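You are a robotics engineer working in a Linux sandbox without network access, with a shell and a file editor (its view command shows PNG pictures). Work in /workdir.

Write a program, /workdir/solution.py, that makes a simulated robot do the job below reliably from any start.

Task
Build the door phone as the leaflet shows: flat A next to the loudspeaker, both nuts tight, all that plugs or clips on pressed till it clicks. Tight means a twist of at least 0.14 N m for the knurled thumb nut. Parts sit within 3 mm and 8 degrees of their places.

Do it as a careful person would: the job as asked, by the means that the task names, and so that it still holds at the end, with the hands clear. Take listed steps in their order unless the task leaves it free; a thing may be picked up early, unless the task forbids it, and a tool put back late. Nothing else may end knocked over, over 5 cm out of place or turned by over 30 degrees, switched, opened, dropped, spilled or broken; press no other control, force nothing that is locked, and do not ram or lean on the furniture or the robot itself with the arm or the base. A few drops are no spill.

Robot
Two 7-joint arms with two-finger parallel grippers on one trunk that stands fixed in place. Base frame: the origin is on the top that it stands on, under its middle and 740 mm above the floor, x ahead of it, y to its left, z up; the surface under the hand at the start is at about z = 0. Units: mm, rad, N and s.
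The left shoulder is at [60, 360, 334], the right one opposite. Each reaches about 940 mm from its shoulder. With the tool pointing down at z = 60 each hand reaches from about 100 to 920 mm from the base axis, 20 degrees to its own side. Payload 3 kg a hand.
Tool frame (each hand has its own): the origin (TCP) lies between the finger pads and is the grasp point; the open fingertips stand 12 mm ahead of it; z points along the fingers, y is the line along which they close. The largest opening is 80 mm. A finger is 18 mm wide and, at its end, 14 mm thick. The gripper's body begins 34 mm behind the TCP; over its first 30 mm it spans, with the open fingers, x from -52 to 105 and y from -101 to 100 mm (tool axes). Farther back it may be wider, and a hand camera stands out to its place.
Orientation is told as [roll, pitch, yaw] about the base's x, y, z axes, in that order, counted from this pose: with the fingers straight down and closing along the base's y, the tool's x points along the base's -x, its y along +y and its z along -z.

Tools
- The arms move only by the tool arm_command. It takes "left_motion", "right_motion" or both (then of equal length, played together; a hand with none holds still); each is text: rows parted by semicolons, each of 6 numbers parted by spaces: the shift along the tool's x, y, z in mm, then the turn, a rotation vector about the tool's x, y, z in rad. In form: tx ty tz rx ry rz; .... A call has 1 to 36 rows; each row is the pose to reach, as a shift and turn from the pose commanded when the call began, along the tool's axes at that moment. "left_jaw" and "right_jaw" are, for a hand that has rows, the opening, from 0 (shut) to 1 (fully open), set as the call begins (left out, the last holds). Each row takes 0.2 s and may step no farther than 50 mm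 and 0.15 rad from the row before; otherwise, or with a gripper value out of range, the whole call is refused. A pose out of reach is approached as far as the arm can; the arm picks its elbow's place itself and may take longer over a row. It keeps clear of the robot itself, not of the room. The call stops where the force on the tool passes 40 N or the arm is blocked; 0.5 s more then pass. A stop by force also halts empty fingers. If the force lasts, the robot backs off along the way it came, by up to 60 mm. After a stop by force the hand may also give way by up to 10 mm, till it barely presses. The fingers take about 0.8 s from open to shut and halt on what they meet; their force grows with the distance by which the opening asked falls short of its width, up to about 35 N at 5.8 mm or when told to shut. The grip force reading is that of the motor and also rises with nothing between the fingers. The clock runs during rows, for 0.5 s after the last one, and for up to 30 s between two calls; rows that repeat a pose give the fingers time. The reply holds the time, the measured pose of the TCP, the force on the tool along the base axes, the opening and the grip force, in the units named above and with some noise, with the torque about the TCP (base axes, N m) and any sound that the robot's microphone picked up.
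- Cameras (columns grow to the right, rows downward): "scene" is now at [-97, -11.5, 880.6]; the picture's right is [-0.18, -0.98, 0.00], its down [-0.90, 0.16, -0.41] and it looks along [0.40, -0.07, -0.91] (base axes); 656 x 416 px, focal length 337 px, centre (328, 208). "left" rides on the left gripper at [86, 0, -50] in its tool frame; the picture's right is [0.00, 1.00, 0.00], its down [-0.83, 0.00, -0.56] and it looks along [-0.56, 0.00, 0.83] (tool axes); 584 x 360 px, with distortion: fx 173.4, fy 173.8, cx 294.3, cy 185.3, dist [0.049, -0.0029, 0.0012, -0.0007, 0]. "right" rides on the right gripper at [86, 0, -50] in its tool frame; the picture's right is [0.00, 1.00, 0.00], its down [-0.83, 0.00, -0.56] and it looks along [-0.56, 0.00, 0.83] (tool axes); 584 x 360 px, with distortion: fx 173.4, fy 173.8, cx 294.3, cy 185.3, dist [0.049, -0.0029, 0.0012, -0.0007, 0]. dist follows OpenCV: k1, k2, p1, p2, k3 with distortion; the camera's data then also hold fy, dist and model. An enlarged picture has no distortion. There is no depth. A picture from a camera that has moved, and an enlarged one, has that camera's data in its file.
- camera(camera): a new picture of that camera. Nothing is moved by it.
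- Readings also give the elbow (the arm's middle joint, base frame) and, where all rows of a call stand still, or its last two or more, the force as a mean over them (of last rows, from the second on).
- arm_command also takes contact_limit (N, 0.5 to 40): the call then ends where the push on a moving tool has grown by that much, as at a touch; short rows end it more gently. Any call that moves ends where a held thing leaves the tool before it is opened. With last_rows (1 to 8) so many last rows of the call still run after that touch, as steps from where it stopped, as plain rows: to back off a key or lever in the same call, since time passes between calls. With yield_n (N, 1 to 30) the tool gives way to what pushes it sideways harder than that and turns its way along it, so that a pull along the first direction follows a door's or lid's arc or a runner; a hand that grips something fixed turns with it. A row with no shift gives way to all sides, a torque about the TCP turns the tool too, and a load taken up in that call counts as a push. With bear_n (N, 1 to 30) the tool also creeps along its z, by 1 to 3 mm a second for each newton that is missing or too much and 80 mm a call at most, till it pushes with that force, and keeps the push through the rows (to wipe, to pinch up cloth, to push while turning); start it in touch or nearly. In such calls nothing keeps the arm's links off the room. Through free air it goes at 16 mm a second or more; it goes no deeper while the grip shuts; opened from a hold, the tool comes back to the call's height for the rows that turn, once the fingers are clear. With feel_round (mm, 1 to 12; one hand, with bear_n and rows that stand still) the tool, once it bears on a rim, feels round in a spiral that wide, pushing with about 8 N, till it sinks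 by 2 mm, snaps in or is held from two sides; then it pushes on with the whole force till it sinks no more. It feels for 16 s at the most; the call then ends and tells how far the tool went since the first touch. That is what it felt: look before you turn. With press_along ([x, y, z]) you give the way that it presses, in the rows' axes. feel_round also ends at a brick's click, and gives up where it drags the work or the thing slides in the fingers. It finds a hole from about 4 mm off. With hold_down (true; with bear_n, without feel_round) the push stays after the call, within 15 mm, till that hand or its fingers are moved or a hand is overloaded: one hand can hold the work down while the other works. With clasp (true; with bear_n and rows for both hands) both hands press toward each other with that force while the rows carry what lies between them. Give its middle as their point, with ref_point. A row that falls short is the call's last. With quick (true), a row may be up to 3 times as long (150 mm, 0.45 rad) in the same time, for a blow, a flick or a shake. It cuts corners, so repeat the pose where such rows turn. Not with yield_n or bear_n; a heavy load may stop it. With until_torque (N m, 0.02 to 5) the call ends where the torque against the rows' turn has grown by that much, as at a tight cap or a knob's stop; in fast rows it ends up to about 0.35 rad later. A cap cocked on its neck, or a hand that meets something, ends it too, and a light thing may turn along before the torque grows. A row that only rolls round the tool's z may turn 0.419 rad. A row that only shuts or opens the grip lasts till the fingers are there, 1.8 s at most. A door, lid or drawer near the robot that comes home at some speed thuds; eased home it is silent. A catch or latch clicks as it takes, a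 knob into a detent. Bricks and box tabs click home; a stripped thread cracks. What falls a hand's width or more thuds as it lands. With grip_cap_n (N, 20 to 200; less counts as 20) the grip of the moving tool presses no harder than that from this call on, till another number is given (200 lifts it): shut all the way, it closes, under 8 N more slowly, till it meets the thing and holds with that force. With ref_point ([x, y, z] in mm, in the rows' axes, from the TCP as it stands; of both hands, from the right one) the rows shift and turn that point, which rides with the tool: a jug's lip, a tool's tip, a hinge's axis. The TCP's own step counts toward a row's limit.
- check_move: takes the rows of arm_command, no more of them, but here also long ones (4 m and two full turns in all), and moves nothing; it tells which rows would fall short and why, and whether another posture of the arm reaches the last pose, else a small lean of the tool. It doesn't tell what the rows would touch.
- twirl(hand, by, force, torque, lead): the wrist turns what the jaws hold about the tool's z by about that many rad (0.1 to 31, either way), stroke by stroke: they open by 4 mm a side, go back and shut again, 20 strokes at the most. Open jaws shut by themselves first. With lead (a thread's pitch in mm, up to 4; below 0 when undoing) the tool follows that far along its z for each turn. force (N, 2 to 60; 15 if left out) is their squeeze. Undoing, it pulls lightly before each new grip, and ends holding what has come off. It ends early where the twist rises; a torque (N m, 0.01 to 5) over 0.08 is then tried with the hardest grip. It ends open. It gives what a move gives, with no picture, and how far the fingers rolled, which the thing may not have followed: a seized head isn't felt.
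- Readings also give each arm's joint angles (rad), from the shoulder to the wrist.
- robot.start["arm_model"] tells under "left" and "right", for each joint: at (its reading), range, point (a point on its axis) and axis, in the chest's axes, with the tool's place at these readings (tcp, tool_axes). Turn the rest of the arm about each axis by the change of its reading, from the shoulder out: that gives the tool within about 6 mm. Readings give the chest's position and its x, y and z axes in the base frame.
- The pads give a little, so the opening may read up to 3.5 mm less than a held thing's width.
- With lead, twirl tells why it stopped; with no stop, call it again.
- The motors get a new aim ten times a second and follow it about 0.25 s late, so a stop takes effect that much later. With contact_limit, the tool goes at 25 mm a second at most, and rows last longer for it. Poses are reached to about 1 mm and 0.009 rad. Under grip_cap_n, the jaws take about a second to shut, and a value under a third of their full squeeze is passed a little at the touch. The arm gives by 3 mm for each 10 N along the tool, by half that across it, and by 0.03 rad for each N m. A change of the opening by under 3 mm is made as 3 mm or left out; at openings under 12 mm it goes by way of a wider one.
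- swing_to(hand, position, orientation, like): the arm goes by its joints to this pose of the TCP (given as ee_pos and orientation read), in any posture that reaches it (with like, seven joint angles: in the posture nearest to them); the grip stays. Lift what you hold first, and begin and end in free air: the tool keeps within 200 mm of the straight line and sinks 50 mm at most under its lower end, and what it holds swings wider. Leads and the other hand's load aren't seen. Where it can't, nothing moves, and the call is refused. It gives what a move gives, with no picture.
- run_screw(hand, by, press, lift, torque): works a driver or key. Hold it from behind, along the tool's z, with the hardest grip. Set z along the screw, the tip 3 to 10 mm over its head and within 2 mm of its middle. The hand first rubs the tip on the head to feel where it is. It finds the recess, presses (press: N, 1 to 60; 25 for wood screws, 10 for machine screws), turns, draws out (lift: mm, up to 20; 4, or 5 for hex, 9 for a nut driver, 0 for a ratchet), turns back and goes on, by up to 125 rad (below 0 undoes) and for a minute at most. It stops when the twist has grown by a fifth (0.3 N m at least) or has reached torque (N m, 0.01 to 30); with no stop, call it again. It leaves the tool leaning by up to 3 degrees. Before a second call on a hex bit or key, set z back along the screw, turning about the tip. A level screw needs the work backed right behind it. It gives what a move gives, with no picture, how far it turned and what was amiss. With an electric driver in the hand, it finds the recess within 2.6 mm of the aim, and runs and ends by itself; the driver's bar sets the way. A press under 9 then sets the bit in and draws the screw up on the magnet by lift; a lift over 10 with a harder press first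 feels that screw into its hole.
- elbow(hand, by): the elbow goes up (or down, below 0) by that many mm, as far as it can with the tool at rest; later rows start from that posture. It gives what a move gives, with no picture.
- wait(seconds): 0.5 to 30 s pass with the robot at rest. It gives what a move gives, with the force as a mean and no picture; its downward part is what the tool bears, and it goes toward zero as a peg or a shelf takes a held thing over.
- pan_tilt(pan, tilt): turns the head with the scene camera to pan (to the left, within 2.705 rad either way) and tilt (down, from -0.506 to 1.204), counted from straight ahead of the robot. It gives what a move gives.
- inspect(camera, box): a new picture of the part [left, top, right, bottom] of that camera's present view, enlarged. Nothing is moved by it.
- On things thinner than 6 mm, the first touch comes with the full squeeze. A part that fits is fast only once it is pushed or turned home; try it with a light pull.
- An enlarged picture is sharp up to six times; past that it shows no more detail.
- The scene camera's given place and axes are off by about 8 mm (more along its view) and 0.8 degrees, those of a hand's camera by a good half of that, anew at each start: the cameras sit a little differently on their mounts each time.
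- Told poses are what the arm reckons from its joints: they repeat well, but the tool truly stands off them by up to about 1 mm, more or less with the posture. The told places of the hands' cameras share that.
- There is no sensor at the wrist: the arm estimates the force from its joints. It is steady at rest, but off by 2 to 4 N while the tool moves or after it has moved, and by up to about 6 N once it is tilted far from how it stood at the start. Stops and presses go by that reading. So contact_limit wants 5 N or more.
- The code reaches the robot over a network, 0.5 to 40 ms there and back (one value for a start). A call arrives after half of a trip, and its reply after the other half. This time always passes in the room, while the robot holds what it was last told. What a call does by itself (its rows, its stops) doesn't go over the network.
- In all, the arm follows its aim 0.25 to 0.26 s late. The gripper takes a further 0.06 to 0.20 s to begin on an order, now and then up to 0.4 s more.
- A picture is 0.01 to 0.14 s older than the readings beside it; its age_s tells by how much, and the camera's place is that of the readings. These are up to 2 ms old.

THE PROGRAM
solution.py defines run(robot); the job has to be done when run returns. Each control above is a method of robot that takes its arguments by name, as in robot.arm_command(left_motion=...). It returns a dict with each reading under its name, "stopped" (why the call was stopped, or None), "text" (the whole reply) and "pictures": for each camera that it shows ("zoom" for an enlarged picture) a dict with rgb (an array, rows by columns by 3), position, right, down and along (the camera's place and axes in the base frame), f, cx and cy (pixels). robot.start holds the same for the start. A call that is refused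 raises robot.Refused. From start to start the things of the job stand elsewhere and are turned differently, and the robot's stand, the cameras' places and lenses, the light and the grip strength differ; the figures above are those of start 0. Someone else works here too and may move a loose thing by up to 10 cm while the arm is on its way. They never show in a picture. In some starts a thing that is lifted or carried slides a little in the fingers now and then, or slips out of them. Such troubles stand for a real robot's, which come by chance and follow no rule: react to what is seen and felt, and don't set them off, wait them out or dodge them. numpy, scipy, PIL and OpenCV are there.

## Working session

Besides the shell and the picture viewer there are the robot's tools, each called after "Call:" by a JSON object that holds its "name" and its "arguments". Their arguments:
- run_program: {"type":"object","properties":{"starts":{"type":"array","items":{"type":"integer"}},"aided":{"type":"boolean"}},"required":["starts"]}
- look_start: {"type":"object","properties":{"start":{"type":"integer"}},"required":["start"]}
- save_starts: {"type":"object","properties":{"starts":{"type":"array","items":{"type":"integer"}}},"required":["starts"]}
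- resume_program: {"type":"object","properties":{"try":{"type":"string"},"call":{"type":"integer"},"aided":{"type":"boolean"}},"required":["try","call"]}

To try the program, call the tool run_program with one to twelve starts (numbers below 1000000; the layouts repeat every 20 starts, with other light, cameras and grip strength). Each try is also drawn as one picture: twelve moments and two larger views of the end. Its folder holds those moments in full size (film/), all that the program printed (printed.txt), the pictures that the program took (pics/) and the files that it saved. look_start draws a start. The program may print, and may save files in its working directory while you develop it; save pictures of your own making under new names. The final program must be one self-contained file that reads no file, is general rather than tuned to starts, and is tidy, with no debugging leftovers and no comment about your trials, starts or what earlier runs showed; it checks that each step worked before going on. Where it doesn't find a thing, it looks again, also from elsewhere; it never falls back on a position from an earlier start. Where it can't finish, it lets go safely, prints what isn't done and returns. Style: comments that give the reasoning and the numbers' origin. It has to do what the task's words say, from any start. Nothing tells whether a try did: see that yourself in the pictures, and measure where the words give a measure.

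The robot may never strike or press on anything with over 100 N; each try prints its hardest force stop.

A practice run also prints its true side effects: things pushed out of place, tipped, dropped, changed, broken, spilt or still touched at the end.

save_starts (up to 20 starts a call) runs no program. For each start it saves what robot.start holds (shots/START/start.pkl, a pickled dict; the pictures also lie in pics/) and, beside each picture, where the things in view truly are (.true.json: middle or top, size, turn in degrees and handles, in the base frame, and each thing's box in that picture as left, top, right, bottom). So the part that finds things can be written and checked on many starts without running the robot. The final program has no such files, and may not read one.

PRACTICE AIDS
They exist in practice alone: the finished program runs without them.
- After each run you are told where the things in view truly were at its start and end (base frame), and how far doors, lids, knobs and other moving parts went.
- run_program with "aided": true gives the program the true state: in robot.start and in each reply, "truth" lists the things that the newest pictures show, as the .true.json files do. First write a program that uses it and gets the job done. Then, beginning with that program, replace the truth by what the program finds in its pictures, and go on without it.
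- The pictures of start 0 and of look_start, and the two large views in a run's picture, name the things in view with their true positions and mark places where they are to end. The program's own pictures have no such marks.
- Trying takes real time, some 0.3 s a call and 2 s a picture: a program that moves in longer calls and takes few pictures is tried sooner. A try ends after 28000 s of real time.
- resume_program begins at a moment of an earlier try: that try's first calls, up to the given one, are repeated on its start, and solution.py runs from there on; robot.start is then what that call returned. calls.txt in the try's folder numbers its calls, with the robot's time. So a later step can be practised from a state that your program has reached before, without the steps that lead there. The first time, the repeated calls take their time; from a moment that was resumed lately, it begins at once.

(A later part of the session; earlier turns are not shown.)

```bash
cd /workdir && wc -l src/*.py && ls dev
```

```text
   208 src/a_geom.py
   370 src/b_fit.py
   132 src/c_shapes.py
   190 src/d_parts.py
   308 src/e_arm.py
   232 src/f_rig.py
   140 src/g_setup.py
   207 src/h_find.py
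   388 src/i_plan.py
   169 src/j_look.py
   327 src/k_handle.py
   141 src/l_job.py
  2812 total
__pycache__
base0.py
bench
bn.py
both.sh
build.py
cols.pkl
crops.py
d_cal.py
d_ch2.py
d_ch3.py
d_chassis.py
d_cover.py
d_fob.py
d_leaf.py
d_nests.py
d_parts.py
d_pl.py
d_sw.py
dims.py
dist.py
e.sh
ed.py
fake.py
found0.pkl
found1.pkl
found10.pkl
found12.pkl
found13.pkl
found16.pkl
found17.pkl
found2.pkl
found21.pkl
found23.pkl
found28.pkl
found3.pkl
found32.pkl
found37.pkl
found5.pkl
found8.pkl
kin.py
layouts.pkl
layouts.py
lib.py
log.py
mk.sh
mkbench.py
mkpush.py
mont.py
mounts.pkl
ov.py
p.sh
plans.sh
prep.py
prep_old.py
probe.py
rec.py
rect.py
rows0.pkl
rows21.pkl
set0.pkl
set1.pkl
set10.pkl
set12.pkl
set13.pkl
set16.pkl
set17.pkl
set2.pkl
set21.pkl
set23.pkl
set28.pkl
set3.pkl
set32.pkl
set37.pkl
set5.pkl
set8.pkl
show_set.py
snap.sh
st_rows.py
sv.py
t1.py
t10.py
t11.py
t12.py
t13.py
t14.py
t15.py
t16.py
t17.py
t18.py
t19.py
t2.py
t20.py
t21.py
t22.py
t23.py
t24.py
t25.py
t26.py
t27.py
t28.py
t29.py
t3.py
t30.py
t31.py
t32.py
t33.py
t34.py
t35.py
t4.py
t5.py
t6.py
t7.py
t8.py
t9.py
t_b.py
t_cal.py
t_cal2.py
t_col.py
t_find.py
t_gap.py
t_hand.py
t_hold.py
t_hood.py
t_look.py
t_nut.py
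t_plan.py
t_probe.py
t_prof.py
t_push.py
t_r.py
t_route.py
t_scene.py
t_search.py
t_shove.py
t_why.py
tr.py
unused.py
x1.py
x2.py
x3.py
x4.py
x_data.py
x_drag.py
x_fall.py
x_hood.py
x_survey.py
x_sv.py
x_under.py
xb.py
```

```bash
cd /workdir && cat src/h_find.py && cat dev/t34.py
```

```text
# ---------------------------------------------------------------------------
# Finding the parts
# ---------------------------------------------------------------------------

# Scores of a match. From near, a part gets 0.45 and more; from afar, a faint one 0.37; chance gives up to 0.4.
CERTAIN, LIKELY, FAINT, POSSIBLE = 0.6, 0.42, 0.36, 0.3


def grounded(kind, axes):
    """The frame of a part with these axes that stands on z = 0 with its middle over the origin."""
    return pose(np.r_[-axes[:2] @ kind.shape.middle, -(kind.shape.corners @ axes[2]).min()], axes)


@functools.lru_cache(maxsize=None)
def attitudes(kind, leaning):
    """The ways in which a part can lie on a level top, or lean on something."""
    ups = np.array(kind.rests)
    if leaning and kind.symmetry == 0:
        ups = about(1, np.linspace(0, np.pi, 13)) @ EZ
    elif leaning and kind is COVER:
        # The phone that it may fall on lifts an end of it by up to 20 degrees, or a side by up to 45.
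        ups = unit(np.array(list(itertools.product((0, -0.25, 0.25), (0, -0.6, 0.6), [1]))))
    elif leaning:
        ups = spread_directions(130)
        ups = ups[(ups[:, 1] >= 0) | (kind.symmetry == 1)]
    # Steps in yaw move the part's rim by about 5 mm, or by 10 mm in the rough search for a leaning part.
    turns = max(24, int(kind.shape.radius * 0.6)) if leaning else max(36, int(kind.shape.radius * 1.2))
    frames = []
    for up in ups:
        count = turns if abs(up[2]) < 0.99 else turns // kind.symmetry if kind.symmetry else 1
        frames += [grounded(kind, turn(EZ * 2 * np.pi * k / turns) @ shortest_turn(up, EZ)) for k in range(count)]
    return np.array(frames)


def turned_about(frame, point, vector):
    return pose(point + turn(vector) @ (frame[:3, 3] - point), turn(vector) @ frame[:3, :3])


def sharpened(shape, view, frame):
    """A coarse guess, improved by trying the attitudes and places round it."""
    for angle in (0.14, 0.07):
        vectors = np.array(list(itertools.product((0, -1, 1), repeat=3))) * min(angle, 3 / shape.radius)
        frames = [turned_about(frame, place(frame, shape.middle), vector) for vector in vectors]
        frame = best_placings(shape, view, frames, grid_shifts(2.1, 0.7), 1)[0][1]
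    return frame


def narrowed_down(view, frame):
    """A rough guess of the cover, improved from coarse to fine; each step moves its picture by about a cell."""
    for cell in (4, 4, 4, 2.6, 2.6, 1.3, 1.3):
        middle = place(frame, COVER.shape.middle)
        steps = np.array(list(itertools.product((0, -1, 1), repeat=4))) * cell * [0.05, 0.025, 0.008, 3]
        frames = [shifted(turned_about(frame, middle, frame[:3, :3] @ step[:3]), step[3] * unit(middle - view.eye))
                  for step in steps]
        frame = best_placings(COVER.shape, view, frames, grid_shifts(3 * cell, cell), 1, cell)[0][1]
    return frame


def stem_contrast(frame, view):
    """How much brighter a bell push's body is than its stem, as a logarithm; a low figure if the stem is hidden."""
    marks, _, paints = stencil(PUSH.shape, ((view.eye - frame[:3, 3]) @ frame[:3, :3] @ SIGHT_LINES.T).argmax())
    levels = view.sample(view.project(place(frame, marks[None, EDGE_MARKS:EDGE_MARKS + FACE_MARKS])))[0].mean(-1) + 30
    stem = paints[:FACE_MARKS] == PAINT_MAP["dark"]
    return np.log(np.percentile(levels[~stem], 85) / np.median(levels[stem])) if 0 < stem.mean() < 1 else 0.2


def judged(scene, kind, frame, view, slack):
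    """The part fitted to the picture from that first guess, scored by its edges and its paints."""
    fit = fit_edges(kind.shape, frame, view, slack, (2.0, 1.2, 0.7), scene.nests_under(place(frame, kind.shape.middle)))
    # A stripe has a part's sides but not its ends. A real part has half of its share or more in every direction.
    found = min(fit.found, 0.1 + 1.6 * fit.weakest)
    # A side that shows few edges fits almost anything, so few edges count for less.
    doubt = 3 * kind.shape.radius
    edges = (found * fit.length + 0.3 * doubt) / (fit.length + doubt)
    painted = stencil_scores(kind.shape, view, fit.frame[None], grid_shifts(1, 0.5), 0.65).max()
    # Any grey streak could pass for chrome, but a real push shows a contrast of 0.65 or more to its black stem.
    flatness = np.clip(0.65 - stem_contrast(fit.frame, view), 0, 1) if kind is PUSH else 0
    return Part(kind, fit.frame, 0.65 * edges + 0.35 * painted - 0.3 * flatness)


def lowered(kind, frame, view, level):
    """The frame slid along the line of sight, so that its picture stays the same, till it touches that level."""
    sight = place(frame, kind.shape.middle) - view.eye
    return shifted(frame, sight * (level - place(frame, kind.shape.corners)[:, 2].min()) / sight[2])


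def rests_of(kind):
    """The part's ways of lying, each as (its rank, the direction that is up in it)."""
    rests = list(enumerate(kind.rests))
    return rests + [(number, -rest) for number, rest in rests if kind.symmetry == 2 and not rest[2]]


def nearest_rest(kind, frame):
    rests = rests_of(kind)
    if kind.symmetry == 0:
        rests = [(number, rest if rest[2] else unit(frame[2, :3] * [1, 1, 0])) for number, rest in rests]
    return max(rests, key=lambda rest: rest[1] @ frame[2, :3])


def settled(scene, kind, frame, view):
    """The part fitted freely, or, if that does about as well, as lying flat on the board or the table."""
    free = judged(scene, kind, frame, view, leeway(frame, np.eye(3), [4, 4, 3], [0.15] * 3))
    number, up = nearest_rest(kind, free.frame)
    tilt, options = angle_between(up, free.frame[2, :3]), [free]
    # A free fit always gains a little by chance, and most parts lie in their usual way.
    free.score -= 0.04 if tilt > 0.13 else 0.08
    if tilt < 0.35 and not scene.over_phone(free.middle):
        flat = turned_about(free.frame, free.middle, turn_vector(shortest_turn(free.frame[:3, :3] @ up, EZ)))
        for level in (0, BOARD_TOP):
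            start = lowered(kind, flat, view, level)
            # On the board its middle has to be over it; on the table no part of it may be in the board.
            if (scene.level(place(start, kind.shape.middle), 3) if level
                    else not scene.level(place(start, kind.shape.corners), -5).any()):
                slack = leeway(start, np.eye(3), [3, 3, 0.4], [0.001, 0.001, 0.1])
                options.append(judged(scene, kind, start, view, slack))
    part = max(options, key=lambda option: option.score)
    part.score -= 0.04 * (number > 0)
    return part


def showing(views, point, margin):
    """The views that show the point with so many mm to spare, the nearest first."""
    return sorted((view for view in views if view.inside(view.project(point), margin * view.scale(point))),
                  key=lambda view: np.linalg.norm(view.eye - point))


def paint_area(view, paint, point, radius):
    """Square millimetres of that paint near the point that nothing known explains."""
    maps, shrink = view.cues(point, 0.65)
    scale = view.scale(point) * shrink
    (left, top), reach = (view.project(point) * shrink).astype(int) + MARGIN, int(radius * scale)
    patch = maps[PAINT_MAP[paint], max(top - reach, 0):top + reach, max(left - reach, 0):left + reach]
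    return cv2.erode(np.uint8(patch > 150), np.ones((3, 3))).sum() / scale ** 2


def distrust(mistaken, kind, frame):
    """What to take off the score of a match, if a hand has come there in vain before."""
    middle = place(frame, kind.shape.middle)
    return 0.1 * sum(part.kind is kind and np.linalg.norm(part.middle - middle) < 15 for part in mistaken)


def sightings_of(scene, kind, views, spots, pitch, leaning, mistaken):
    """The likeliest places of that kind of part round these spots, each fitted."""
    radius, guesses = kind.shape.radius, []
    rough = leaning and kind is COVER
    step = 9 if rough else 2.5 if leaning or radius > 40 else 1.5
    for spot in spots:
        middle = spot + 12 * EZ
        for view in showing(views, middle, -pitch / 2)[:1]:
            if paint_area(view, kind.paint, middle, pitch / 2 + (0 if leaning else 0.6 * radius)) > 8:
                frames = attitudes(kind, leaning) + pose(spot) - np.eye(4)
                shifts = grid_shifts(pitch / 2 + 1, step)
                guesses += [(score - distrust(mistaken, kind, frame), frame, view)
                            for score, frame in best_placings(kind.shape, view, frames, shifts, 6, step / 2.3)]
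    parts, tried = [], []
    for score, frame, view in sorted(guesses, key=lambda guess: -guess[0]):
        middle = place(frame, kind.shape.middle)
        rivals = [up for other, up in tried if np.linalg.norm(middle - other) < 12]
        # Each place gets a few fits, in attitudes that differ.
        if (score > 0.28 and len(rivals) < 4 and all(up @ frame[:3, 2] < 0.97 for up in rivals)
                and len(tried) < 4 * (len(kind.seats) + 1)):
            tried.append((middle, frame[:3, 2]))
            frame = narrowed_down(view, frame) if rough else frame
            parts.append(settled(scene, kind, sharpened(kind.shape, view, frame) if leaning else frame, view))
            parts[-1].score -= distrust(mistaken, kind, parts[-1].frame)
    return parts


def overlap(one, other):
    """Do two parts claim the same space?"""
    def inside(part, host):
        points = as_balls(place(part.frame, part.kind.shape.points[::5]))
        return (Blocks(placed_blocks(host.frame, host.kind.blocks)).gaps(points) < 1).mean()
    return max(inside(one, other), inside(other, one)) > 0.15


def search(scene, views, wanted, centre, reach, known, mistaken=(), least=LIKELY, anywhere=False):
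    """Look for parts of the wanted kinds, within reach (x, y) of a place, apart from the known ones."""
    pitch = 36
    spots = centre + grid_shifts(max(reach), pitch)
    # The robot's own feet are left out: their bolts could pass for parts.
    spots = [scene.ground(spot) for spot in spots
             if (np.abs(spot - centre)[:2] <= reach).all() and ball_gap(as_balls([spot]), TRUNK) > 5]
    fixed = [(LEAFLET, scene.leaflet)] + [(kind.shape, scene.seat_frame(seat)) for kind, seat in scene.seated]
    found = []
    # The most telling parts come first, so that what they cover can't mislead the search for the rest.
    for kind in (*PLATES, FOB, SPEAKER, CAMERA, COVER, BEZEL, NUT, HOOD, PUSH):
        count, sightings = wanted.count(kind), []
        # A poor match of a part lying flat may be a good one of that part leaning.
        for leaning, enough in ((False, CERTAIN), (True, least)):
            if not count:
                break
            # Nests, sockets and print could pass for the colourless parts; the vivid ones may stand in nests.
            plain = kind.paint in ("dark", "steel", "chrome") and not anywhere
            fixture = [(FIXTURE, scene.chassis), (CAPTION, scene.chassis)] * plain
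            for view in views:
                view.explain(fixed + fixture + view.screens + [(p.kind.shape, p.frame) for p in [*known, *found]])
            sightings += sightings_of(scene, kind, views, spots, pitch, leaning, mistaken)
            for part in sorted(sightings, key=lambda part: -part.score):
                if count and part.score > enough and not any(overlap(part, other) for other in [*known, *found]):
                    found.append(part)
                    count -= 1
    for view in views:
        view.forget_cues()
    return found
# cover finder on the hunts of a run: t34.py RUN FROM TO
from lib import *
import lib as L
run,a,b=sys.argv[1],int(sys.argv[2]),int(sys.argv[3]); D=load(run); V=[v for v in D['views'] if a<=v['n']<=b]; ims=[]
def report(tag,sc,views,centre,reach,truth):
    t=time.time(); known=[p for p in sc.loose if p.kind is not COVER]; found=search(sc,views,[COVER],centre,reach,known,least=0.1)
    tr=[x for x in truth if 'cover' in x['name']]
    for p in found:
        print(tag,'%.2f'%p.score,p.middle.round(),'tilt %d yaw %d'%(np.degrees(np.arccos(p.frame[2,2])),np.degrees(np.arctan2(p.frame[1,0],p.frame[0,0]))),'true',tr and (tr[0]['centre'],tr[0]['tilt'],tr[0]['yaw']),'%.0fs'%(time.time()-t),flush=True)
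        w=showing(views,p.middle,-99)[0]; im=draw(w,[(COVER.shape,p.frame)],1,1.2); ims.append(cv2.resize(im,(584,360)))
    if not found: print(tag,'none',tr and (tr[0]['centre'],tr[0]['tilt'],tr[0]['yaw']))
tiles=[]
for v in V:
    sc=scene_of(v['state'])
    if v['state']['held']: continue
    if v['half']==140: report('%d round'%v['n'],sc,[view_of(v)],v['point'],(130,130),v['truth'])
    elif v['half']==130: report('%d close'%v['n'],sc,[view_of(v)],v['point'],(0,0),v['truth'])
    elif v['half']==122:
        tiles.append(v)
        if len(tiles)==6:
            m=np.mean([t['point'] for t in tiles],0)+[5,0,0]; w=mosaic([view_of(t) for t in tiles],m,(235,390))
            report('%d survey %s'%(v['n'],v['camera']),sc,[w],place(sc.chassis,[0,23,0]),(200,540),sum((t['truth'] for t in tiles),[])); tiles=[]
if ims: sheet(ims,3,520,rot=False)
```

```bash
cd /workdir && cat src/b_fit.py
```

```text
# ---------------------------------------------------------------------------
# Pictures, and fitting a shape's edges to them
# ---------------------------------------------------------------------------


# Each paint's RGB at a middling exposure, and how dim or bright it gets in shade or glare.
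PAINTS = {"dark": ((46, 51, 54), 0, 85), "grey": ((86, 84, 86), 55, 140), "steel": ((150, 150, 154), 55, 255),
          "white": ((205, 205, 208), 110, 255), "cream": ((165, 158, 138), 80, 240), "glass": ((46, 57, 92), 30, 130),
          "red": ((181, 68, 64), 35, 210), "yellow": ((206, 170, 50), 45, 210), "teal": ((61, 155, 167), 40, 200),
          "blue": ((72, 94, 160), 35, 180), "green": ((50, 82, 63), 25, 140), "chrome": ((150, 150, 154), 55, 255),
          "black": ((25, 27, 28), 0, 55)}
BOARD_GREEN = 69, 93, 86
UNKNOWN = "unknown"  # the paint of holes and mirroring faces, which show whatever is there
EDGE_WAYS = 8
PAINT_MAP = {name: EDGE_WAYS + number for number, name in enumerate(PAINTS)}  # the maps of edges come first
MARGIN = 100  # blank pixels round the maps, for stencils that reach beyond the picture


def chroma(rgb):
    """Colour ratios that stay the same in light and shade."""
    levels = np.log(np.asarray(rgb, np.float32) + 15)
    return levels[..., 0] - levels[..., 1], levels[..., 2] - levels[..., 1]


def likeness(rgb, paint):
    """From 0 to 1: how well each pixel passes for that paint."""
    typical, dimmest, brightest = PAINTS[paint]
    (a, b), (want_a, want_b) = chroma(rgb), chroma(typical)
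    size = np.hypot(want_a, want_b)
    # Glare and deep shade wash a colour out, to about half of its strength.
    strength = np.clip((a * want_a + b * want_b) / max(size ** 2, 1e-4), 0.55, 1.35)
    miss = ((a - strength * want_a) ** 2 + (b - strength * want_b) ** 2) / (0.1 + 0.08 * size) ** 2
    level = rgb.mean(-1)
    return np.exp(-0.5 * (miss + ((level - np.clip(level, dimmest, brightest)) / 12) ** 2))


def off_board(rgb):
    """From 0 to 1: how far each pixel's colour is from the board's, which keeps to within 0.05 in light and shade."""
    (a, b), (want_a, want_b) = chroma(rgb), chroma(BOARD_GREEN)
    return 1 - np.exp(-0.5 * ((a - want_a) ** 2 + (b - want_b) ** 2) / 0.06 ** 2)


def gleam(rgb):
    """From 0 to 1: is it brighter or darker here than all round? That tells round chrome from the grey table."""
    level = np.uint8(np.clip(rgb.mean(-1), 0, 255))
    # The window is 40 mm wide or more, so that a bell push fills less than half of it.
    contrast = np.abs(np.log((level + np.float32(30)) / (cv2.medianBlur(level, 61) + np.float32(30))))
    return np.clip((cv2.dilate(contrast, np.ones((3, 3))) - 0.04) / 0.1, 0, 1)


def faint(one, other):
    """Is an edge between these paints ("" for the surroundings) likely to be faint?"""
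    return (one == other) | (np.isin(one, ("", UNKNOWN)) & np.isin(other, ("", UNKNOWN)))


def edge_maps(rgb):
    """From 0 to 1, for each of eight directions: is there a step across it near this pixel?"""
    levels = cv2.GaussianBlur(np.log(rgb + 30), (0, 0), 0.8)
    dx, dy = (cv2.Sobel(levels, -1, *order, scale=1 / 8) for order in ((1, 0), (0, 1)))
    xx, xy, yy = (dx * dx).sum(2), (dx * dy).sum(2), (dy * dy).sum(2)
    # Grain and soft shadows stay under 0.03 a pixel; a part's outline has 0.12 and more.
    strength = np.clip((np.sqrt(xx + yy) - 0.03) / 0.1, 0, 1)
    for angle in np.arange(EDGE_WAYS) * 2 * np.pi / EDGE_WAYS:
        aligned = ((xx - yy) * np.cos(angle) + 2 * xy * np.sin(angle)) / (xx + yy + 1e-9)
        yield cv2.blur((strength * np.clip(aligned, 0, 1) ** 2).astype(np.float32), (3, 3))


class View:
    """A picture with its camera's frame (x right, y down, z along the view)."""

    def __init__(self, picture, frame):
        self.rgb = np.ascontiguousarray(picture["rgb"]).astype(np.float32)
        self.frame = frame
        self.focal = np.array([picture["f"], picture.get("fy", picture["f"])])
        # The told centre counts from the picture's edge, arrays from the first pixel's middle.
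        self.centre = np.array([picture["cx"], picture["cy"]]) - 0.5
        self.bend = picture.get("dist", (0, 0))[:2]
        self.size = np.array(self.rgb.shape[1::-1])
        self.screens = []  # (shape, frame) of things that may stand in the way
        self.forget_cues()
        self.explain([])

    @property
    def eye(self):
        return self.frame[:3, 3]

    def project(self, points):
        local = (points - self.eye) @ self.frame[:3, :3]
        flat = local[..., :2] / np.maximum(local[..., 2:], 1.0)
        spread = np.minimum((flat ** 2).sum(-1, keepdims=True), 8.0)
        return self.centre + self.focal * flat * (1 + spread * (self.bend[0] + spread * self.bend[1]))

    def inside(self, pixels, margin=0):
        return ((pixels >= margin) & (pixels <= self.size - 1 - margin)).all(-1)

    def scale(self, point):
        """Pixels a millimetre at that point."""
        return self.focal[0] / max((point - self.eye) @ self.frame[:3, 2], 1.0)

    def sample(self, pixels):
        pixels = pixels.astype(np.float32)
        return cv2.remap(self.rgb, pixels[..., 0], pixels[..., 1], cv2.INTER_LINEAR,
                         borderMode=cv2.BORDER_REPLICATE)

    def cues(self, point, cell):
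        """Maps of edges and paints (0 to 255), with pixels of about cell mm at that point; and their scale."""
        shrink = 1 / max(1, round(self.scale(point) * cell))
        if shrink not in self.all_cues:
            rgb = cv2.resize(self.rgb, None, fx=shrink, fy=shrink, interpolation=cv2.INTER_AREA)
            smooth = cv2.GaussianBlur(rgb, (0, 0), 0.7)
            foreign = off_board(smooth)
            paints = (foreign * likeness(smooth, paint) * (gleam(smooth) if paint == "chrome" else 1) for paint in PAINTS)
            maps = itertools.chain(edge_maps(rgb), paints)
            self.all_cues[shrink] = np.array([np.uint8(255 * one) for one in maps])
        if shrink not in self.open_cues:
            maps = self.all_cues[shrink]
            maps = maps * cv2.resize(self.unexplained, maps.shape[:0:-1], interpolation=cv2.INTER_NEAREST)
            self.open_cues[shrink] = np.pad(maps, ((0, 0), (MARGIN, MARGIN), (MARGIN, MARGIN)))
        return self.open_cues[shrink], shrink

    def forget_cues(self):
        self.all_cues, self.open_cues = {}, {}

    def explain(self, things):
        """Blank out these (shape, frame) and no others, so that a search doesn't take them for something else."""
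        covered = np.zeros(self.rgb.shape[:2], np.uint8)
        for shape, frame in things:
            triangles = place(frame, shape.triangles)
            ahead = ((triangles - self.eye) @ self.frame[:3, 2] > 10).all(1)
            for corners in np.round(self.project(triangles[ahead])).astype(np.int32):
                cv2.fillConvexPoly(covered, corners, 1)
        self.unexplained = 1 - cv2.dilate(covered, np.ones((5, 5)))
        self.open_cues = {}

    def clear(self, points, screens=()):
        """Which of these points neither the view's own screens nor these hide."""
        shown = np.ones(len(points), bool)
        for shape, frame in [*self.screens, *screens]:
            back = inverse(frame)
            shown &= ~shape.hides(place(back, self.eye), place(back, points))
        return shown


def mosaic(views, centre, reach, scale=1.7):
    """Pictures from one standpoint, joined into one that looks straight down on centre +- reach (x, y)."""
    eye, size = views[0].eye, np.round(2 * scale * np.array(reach)).astype(int)
    corner = centre[:2] + np.array(reach) * [-1, 1]
    column, row = np.meshgrid(*(np.arange(count) + 0.5 for count in size))
    ground = np.stack([corner[0] + column / scale, corner[1] - row / scale, 0 * row], -1)

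    def blended(strip):
        total, weights = 0, 0
        for view in views:
            pixels = view.project(strip)
            # Each picture fades out toward its border, so that no seam shows; sharper ones count more.
            room = np.minimum(pixels, view.size - 1 - pixels).min(-1, keepdims=True)
            weight = np.exp(np.clip(room, -150, 25) / 4) * view.focal[0] ** 6
            total, weights = total + weight * view.sample(pixels), weights + weight
        return np.float32(total / weights)

    rgb = np.vstack([blended(strip) for strip in np.array_split(ground, 16)])
    cx, cy = scale * (eye[:2] - corner) * [1, -1]
    joined = View({"rgb": rgb, "f": scale * eye[2], "cx": cx, "cy": cy}, pose(eye, np.diag([1.0, -1, -1])))
    joined.screens = views[0].screens
    return joined


class EdgeMatch:
    """For each visible edge point of a shape, the steps in the picture across that edge."""

    CHOICES = 3

    def __init__(self, shape, frame, view, reach, screens):
        self.view = view
        eye = place(inverse(frame), view.eye)
        index = shape.visible_edges(eye, view.inside(view.project(place(frame, shape.points)), 3))
        self.index = index = index[view.clear(place(frame, shape.points[index]), screens)]
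        if not len(index):
            return
        self.points = shape.apparent(index, eye)
        world = place(frame, self.points)
        self.scale = view.scale(world.mean(0))
        self.pixels = view.project(world)
        along = view.project(place(frame, self.points + shape.tangents[index])) - self.pixels
        self.weights = shape.weights[index] * np.minimum(np.linalg.norm(along, axis=1) / self.scale, 1)
        along = unit(along)
        self.across = along[:, ::-1] * [1, -1]

        # Between two paints the step has a known direction; within one paint it is only shading.
        aside = unit(np.cross(shape.tangents[index], self.points - eye)) * 0.25
        sides = [shape.colours_seen(eye, shape.points[index] + way * aside) for way in (-1, 1)]
        paints = [np.array([PAINTS[colour][0] if colour not in ("", "steel", "chrome", UNKNOWN) else (np.nan,) * 3
                            for colour in side]) for side in sides]
        expected = unit(np.nan_to_num((paints[1] - paints[0]) / (paints[1] + paints[0] + 60)))
        self.weights = self.weights * np.where(faint(*sides), 0.3, 1)

        span = int(reach * self.scale) + 3
        offsets = np.arange(-span, span + 1)
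        line = self.pixels[:, None] + offsets[:, None] * self.across[:, None]
        # Averaging along the edge takes out the grain.
        gap = np.clip(self.scale / 4, 0.7, 2.0)
        profile = sum(view.sample(line + k * gap * along[:, None]) for k in (-2, -1, 0, 1, 2)) / 5
        change = profile[:, 2:] - profile[:, :-2]
        slope = np.linalg.norm(change, axis=2)
        slope *= np.einsum("nkc,nc->nk", change, expected) >= 0
        before, here, after = slope[:, :-2], slope[:, 1:-1], slope[:, 2:]
        # Steps count against the local brightness, as dark parts have faint edges.
        peaks = ((here >= before) & (here > after)) * here / (profile[:, 2:-2].mean(2) + 30)
        best = np.argsort(-peaks, axis=1)[:, :self.CHOICES]
        before, here, after, peaks = (np.take_along_axis(x, best, 1) for x in (before, here, after, peaks))
        fine = 0.5 * (before - after) / np.minimum(before - 2 * here + after, -1e-9)
        self.offsets = offsets[2:-2][best] + np.clip(fine, -0.5, 0.5)
        # Grain gives steps up to about 0.05; from 0.25 on an edge is beyond doubt.
        self.strengths = np.clip((peaks - 0.05) / 0.2, 0, 1)

    def moved(self, world):
        """How far, in mm across the edge, the points have moved in the picture."""
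        return ((self.view.project(world) - self.pixels) * self.across).sum(-1) / self.scale

    def misses(self, world, tolerance):
        """Distance in mm from each point to its likeliest step, and the trust in that."""
        tolerance = max(tolerance, 0.7 / self.scale)
        miss = self.offsets / self.scale - self.moved(world)[:, None]
        trust = self.strengths / (1 + (miss / tolerance) ** 2) ** 2
        rows, best = np.arange(len(miss)), trust.argmax(1)
        return miss[rows, best], trust[rows, best] * self.weights

    def weakest_share(self, trust):
        """The share of the edges that was found, for the direction in which it is least."""
        found, wanted = ((self.across.T * weights) @ self.across for weights in (trust, self.weights))
        return np.linalg.eigvals(np.linalg.solve(wanted + 1e-3 * np.eye(2), found)).real.min()


@dataclass
class Fit:
    """A fitted frame, and what the edges tell of it."""

    frame: np.ndarray
    information: np.ndarray
    length: float = 0.0  # of the visible edges
    found: float = 0.0  # the share of them that the picture has
    weakest: float = 0.0  # that share in the worst direction


def fit_edges(shape, frame, view, slack, reaches=(2.5, 1.2, 0.7), screens=()):
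    """Move the frame till the shape's edges lie on the picture's edges.

    slack is a 6 x 6 information matrix that holds the frame near its first value.
    screens are (shape, frame) of things that the shape stands in, which hide some of its edges.
    """
    first = frame
    probes = np.diag([0.05] * 3 + [0.002] * 3)
    for reach in reaches:
        match = EdgeMatch(shape, frame, view, reach, screens)
        if len(match.index) <= 5:
            return Fit(first, np.zeros((6, 6)))
        slope = np.stack([match.moved(place(nudged(frame, probe), match.points)) / probe.sum() for probe in probes], 1)
        for tolerance in reach * np.array([0.8, 0.6, 0.45, 0.35]):
            miss, trust = match.misses(place(frame, match.points), tolerance)
            # Neighbouring points err alike, so each counts as good to 0.3 mm or 2 px only.
            weighted = slope.T * trust / max(0.3, 2 / match.scale) ** 2
            gained, pull = weighted @ slope, weighted @ miss + slack @ step_between(frame, first)
            frame = nudged(frame, np.linalg.solve(gained + slack, pull))
    _, trust = match.misses(place(frame, match.points), max(0.6, 1.6 / match.scale))
    weight = match.weights.sum()
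    return Fit(frame, gained, weight * shape.spacing, trust.sum() / weight, match.weakest_share(trust))


def leeway(frame, axes, shifts, turns):
    """Information matrix for expected errors (mm, rad) along the given axes."""
    local = np.kron(np.eye(2), frame[:3, :3].T @ axes)
    return local @ np.diag(1 / np.r_[shifts, turns] ** 2) @ local.T


# ---------------------------------------------------------------------------
# Searching a picture for a shape
# ---------------------------------------------------------------------------


def spread_directions(count):
    height = 1 - (2 * np.arange(count) + 1) / count
    angle = np.arange(count) * np.pi * (3 - np.sqrt(5))
    return np.c_[np.sqrt(1 - height ** 2) * np.cos(angle), np.sqrt(1 - height ** 2) * np.sin(angle), height]


SIGHT_LINES = spread_directions(400)  # 10 degrees apart
EDGE_MARKS, FACE_MARKS, RIM_MARKS = 64, 48, 24


def picked(weights, count):
    """So many indices, spread evenly over the weights."""
    total = np.cumsum(weights)
    return np.searchsorted(total, (np.arange(count) + 0.5) / count * total[-1])


@functools.lru_cache(maxsize=None)
def stencil(shape, sight_line):
    """What to expect of a shape from that side.

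    Returns marks on its edges, on its faces and just outside its outline; the edges' tangents;
    and for the other marks the map to read: the paint that a face has and its surroundings lack.
    """
    toward = SIGHT_LINES[sight_line]
    eye = shape.middle + toward * max(300, 3 * shape.radius)
    index = shape.visible_edges(eye)
    points, tangents = shape.points[index], shape.tangents[index]
    aside = np.cross(tangents, unit(eye - points))
    length, aside = shape.weights[index] * np.linalg.norm(aside, axis=1), unit(aside)
    left, right = (shape.colours_seen(eye, points + way * 0.25 * aside) for way in (-1, 1))
    edges = picked(length * np.where(faint(left, right), 0.2, 1), EDGE_MARKS)
    rim = picked(length * (left != right) * np.where((left == "") | (right == ""), 1, 0.01), RIM_MARKS)
    outside = points[rim] + aside[rim] * np.where(left[rim] == "", -2.5, 2.5)[:, None]

    axes = frame_along(toward, EY)
    flat = (shape.corners - shape.middle) @ axes
    grid = np.stack(np.meshgrid(*np.linspace(flat.min(0), flat.max(0), 36).T[:2], 0), -1).reshape(-1, 3)
    rays = shape.middle + grid @ axes.T - eye
    share, face = shape.hits(eye, eye + rays)
    hit = np.isfinite(share) & (shape.colours[face] != UNKNOWN)
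    surface, paints = eye + rays[hit] * share[hit, None], shape.colours[face[hit]]
    # A small patch of its own paint tells more than its area would suggest.
    _, group, area = np.unique(paints, return_inverse=True, return_counts=True)
    order = np.argsort(group, kind="stable")
    faces = order[picked(area[group[order]] ** -0.5, FACE_MARKS)]
    paints = np.r_[paints[faces], np.where(left == "", right, left)[rim]]
    return (np.vstack([shape.apparent(index[edges], eye), surface[faces], outside]), tangents[edges],
            np.array([PAINT_MAP.get(paint, PAINT_MAP["chrome"]) for paint in paints]))


def stencil_scores(shape, view, frames, shifts, cell):
    """How well the picture bears out each frame (rows) after each shift (columns), up to about 1."""
    axes, origins = frames[:, :3, :3], frames[:, None, :3, 3]
    middle = (axes @ shape.middle).mean(0) + origins.mean((0, 1))
    lines = ((view.eye - middle) @ axes @ SIGHT_LINES.T).argmax(1)
    marks, tangents, paints = (np.array(x) for x in zip(*(stencil(shape, line) for line in lines)))
    marks = marks @ np.swapaxes(axes, 1, 2) + origins
    pixels = view.project(marks)
    along = view.project(marks[:, :EDGE_MARKS] + tangents @ np.swapaxes(axes, 1, 2)) - pixels[:, :EDGE_MARKS]
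    ways = np.round(np.arctan2(-along[..., 0], along[..., 1]) / np.pi * EDGE_WAYS).astype(int) % EDGE_WAYS

    maps, shrink = view.cues(middle, cell)
    _, height, width = maps.shape
    cells = np.round((pixels + 0.5) * shrink - 0.5).astype(int) + MARGIN
    cells = np.clip(cells, MARGIN // 2, np.array([width, height]) - 1 - MARGIN // 2)
    steps = np.round((view.project(middle + shifts) - view.project(middle)) * shrink).astype(int)
    steps = np.clip(steps, -MARGIN // 2, MARGIN // 2) @ [1, width]
    places = (np.c_[ways, paints] * height * width + cells @ [1, width]).T
    scores = np.zeros((len(frames), len(shifts)), np.float32)
    for group, weight in zip(np.split(places, [EDGE_MARKS, EDGE_MARKS + FACE_MARKS]), (0.5, 0.5, -0.25)):
        total = np.zeros(scores.shape, np.uint16)
        for column in group:
            total += maps.ravel().take(column[:, None] + steps)
        scores += total * np.float32(weight / 255 / len(group))
    return scores


def grid_shifts(reach, step, axes=np.eye(3)):
    """A square of shifts in the plane of the first two axes."""
    ticks = np.arange(-(reach // step), reach // step + 1) * step
    return np.array(list(itertools.product(ticks, ticks, [0]))) @ axes.T


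def best_placings(shape, view, frames, shifts, count, cell=0.65):
    """The likeliest few of these frames, each with its best shift, as (score, frame)."""
    frames = np.array(frames)
    scores = stencil_scores(shape, view, frames, shifts, cell)
    order = np.argsort(-scores.max(1))[:count]
    return [(scores[k].max(), shifted(frames[k], shifts[scores[k].argmax()])) for k in order]
```

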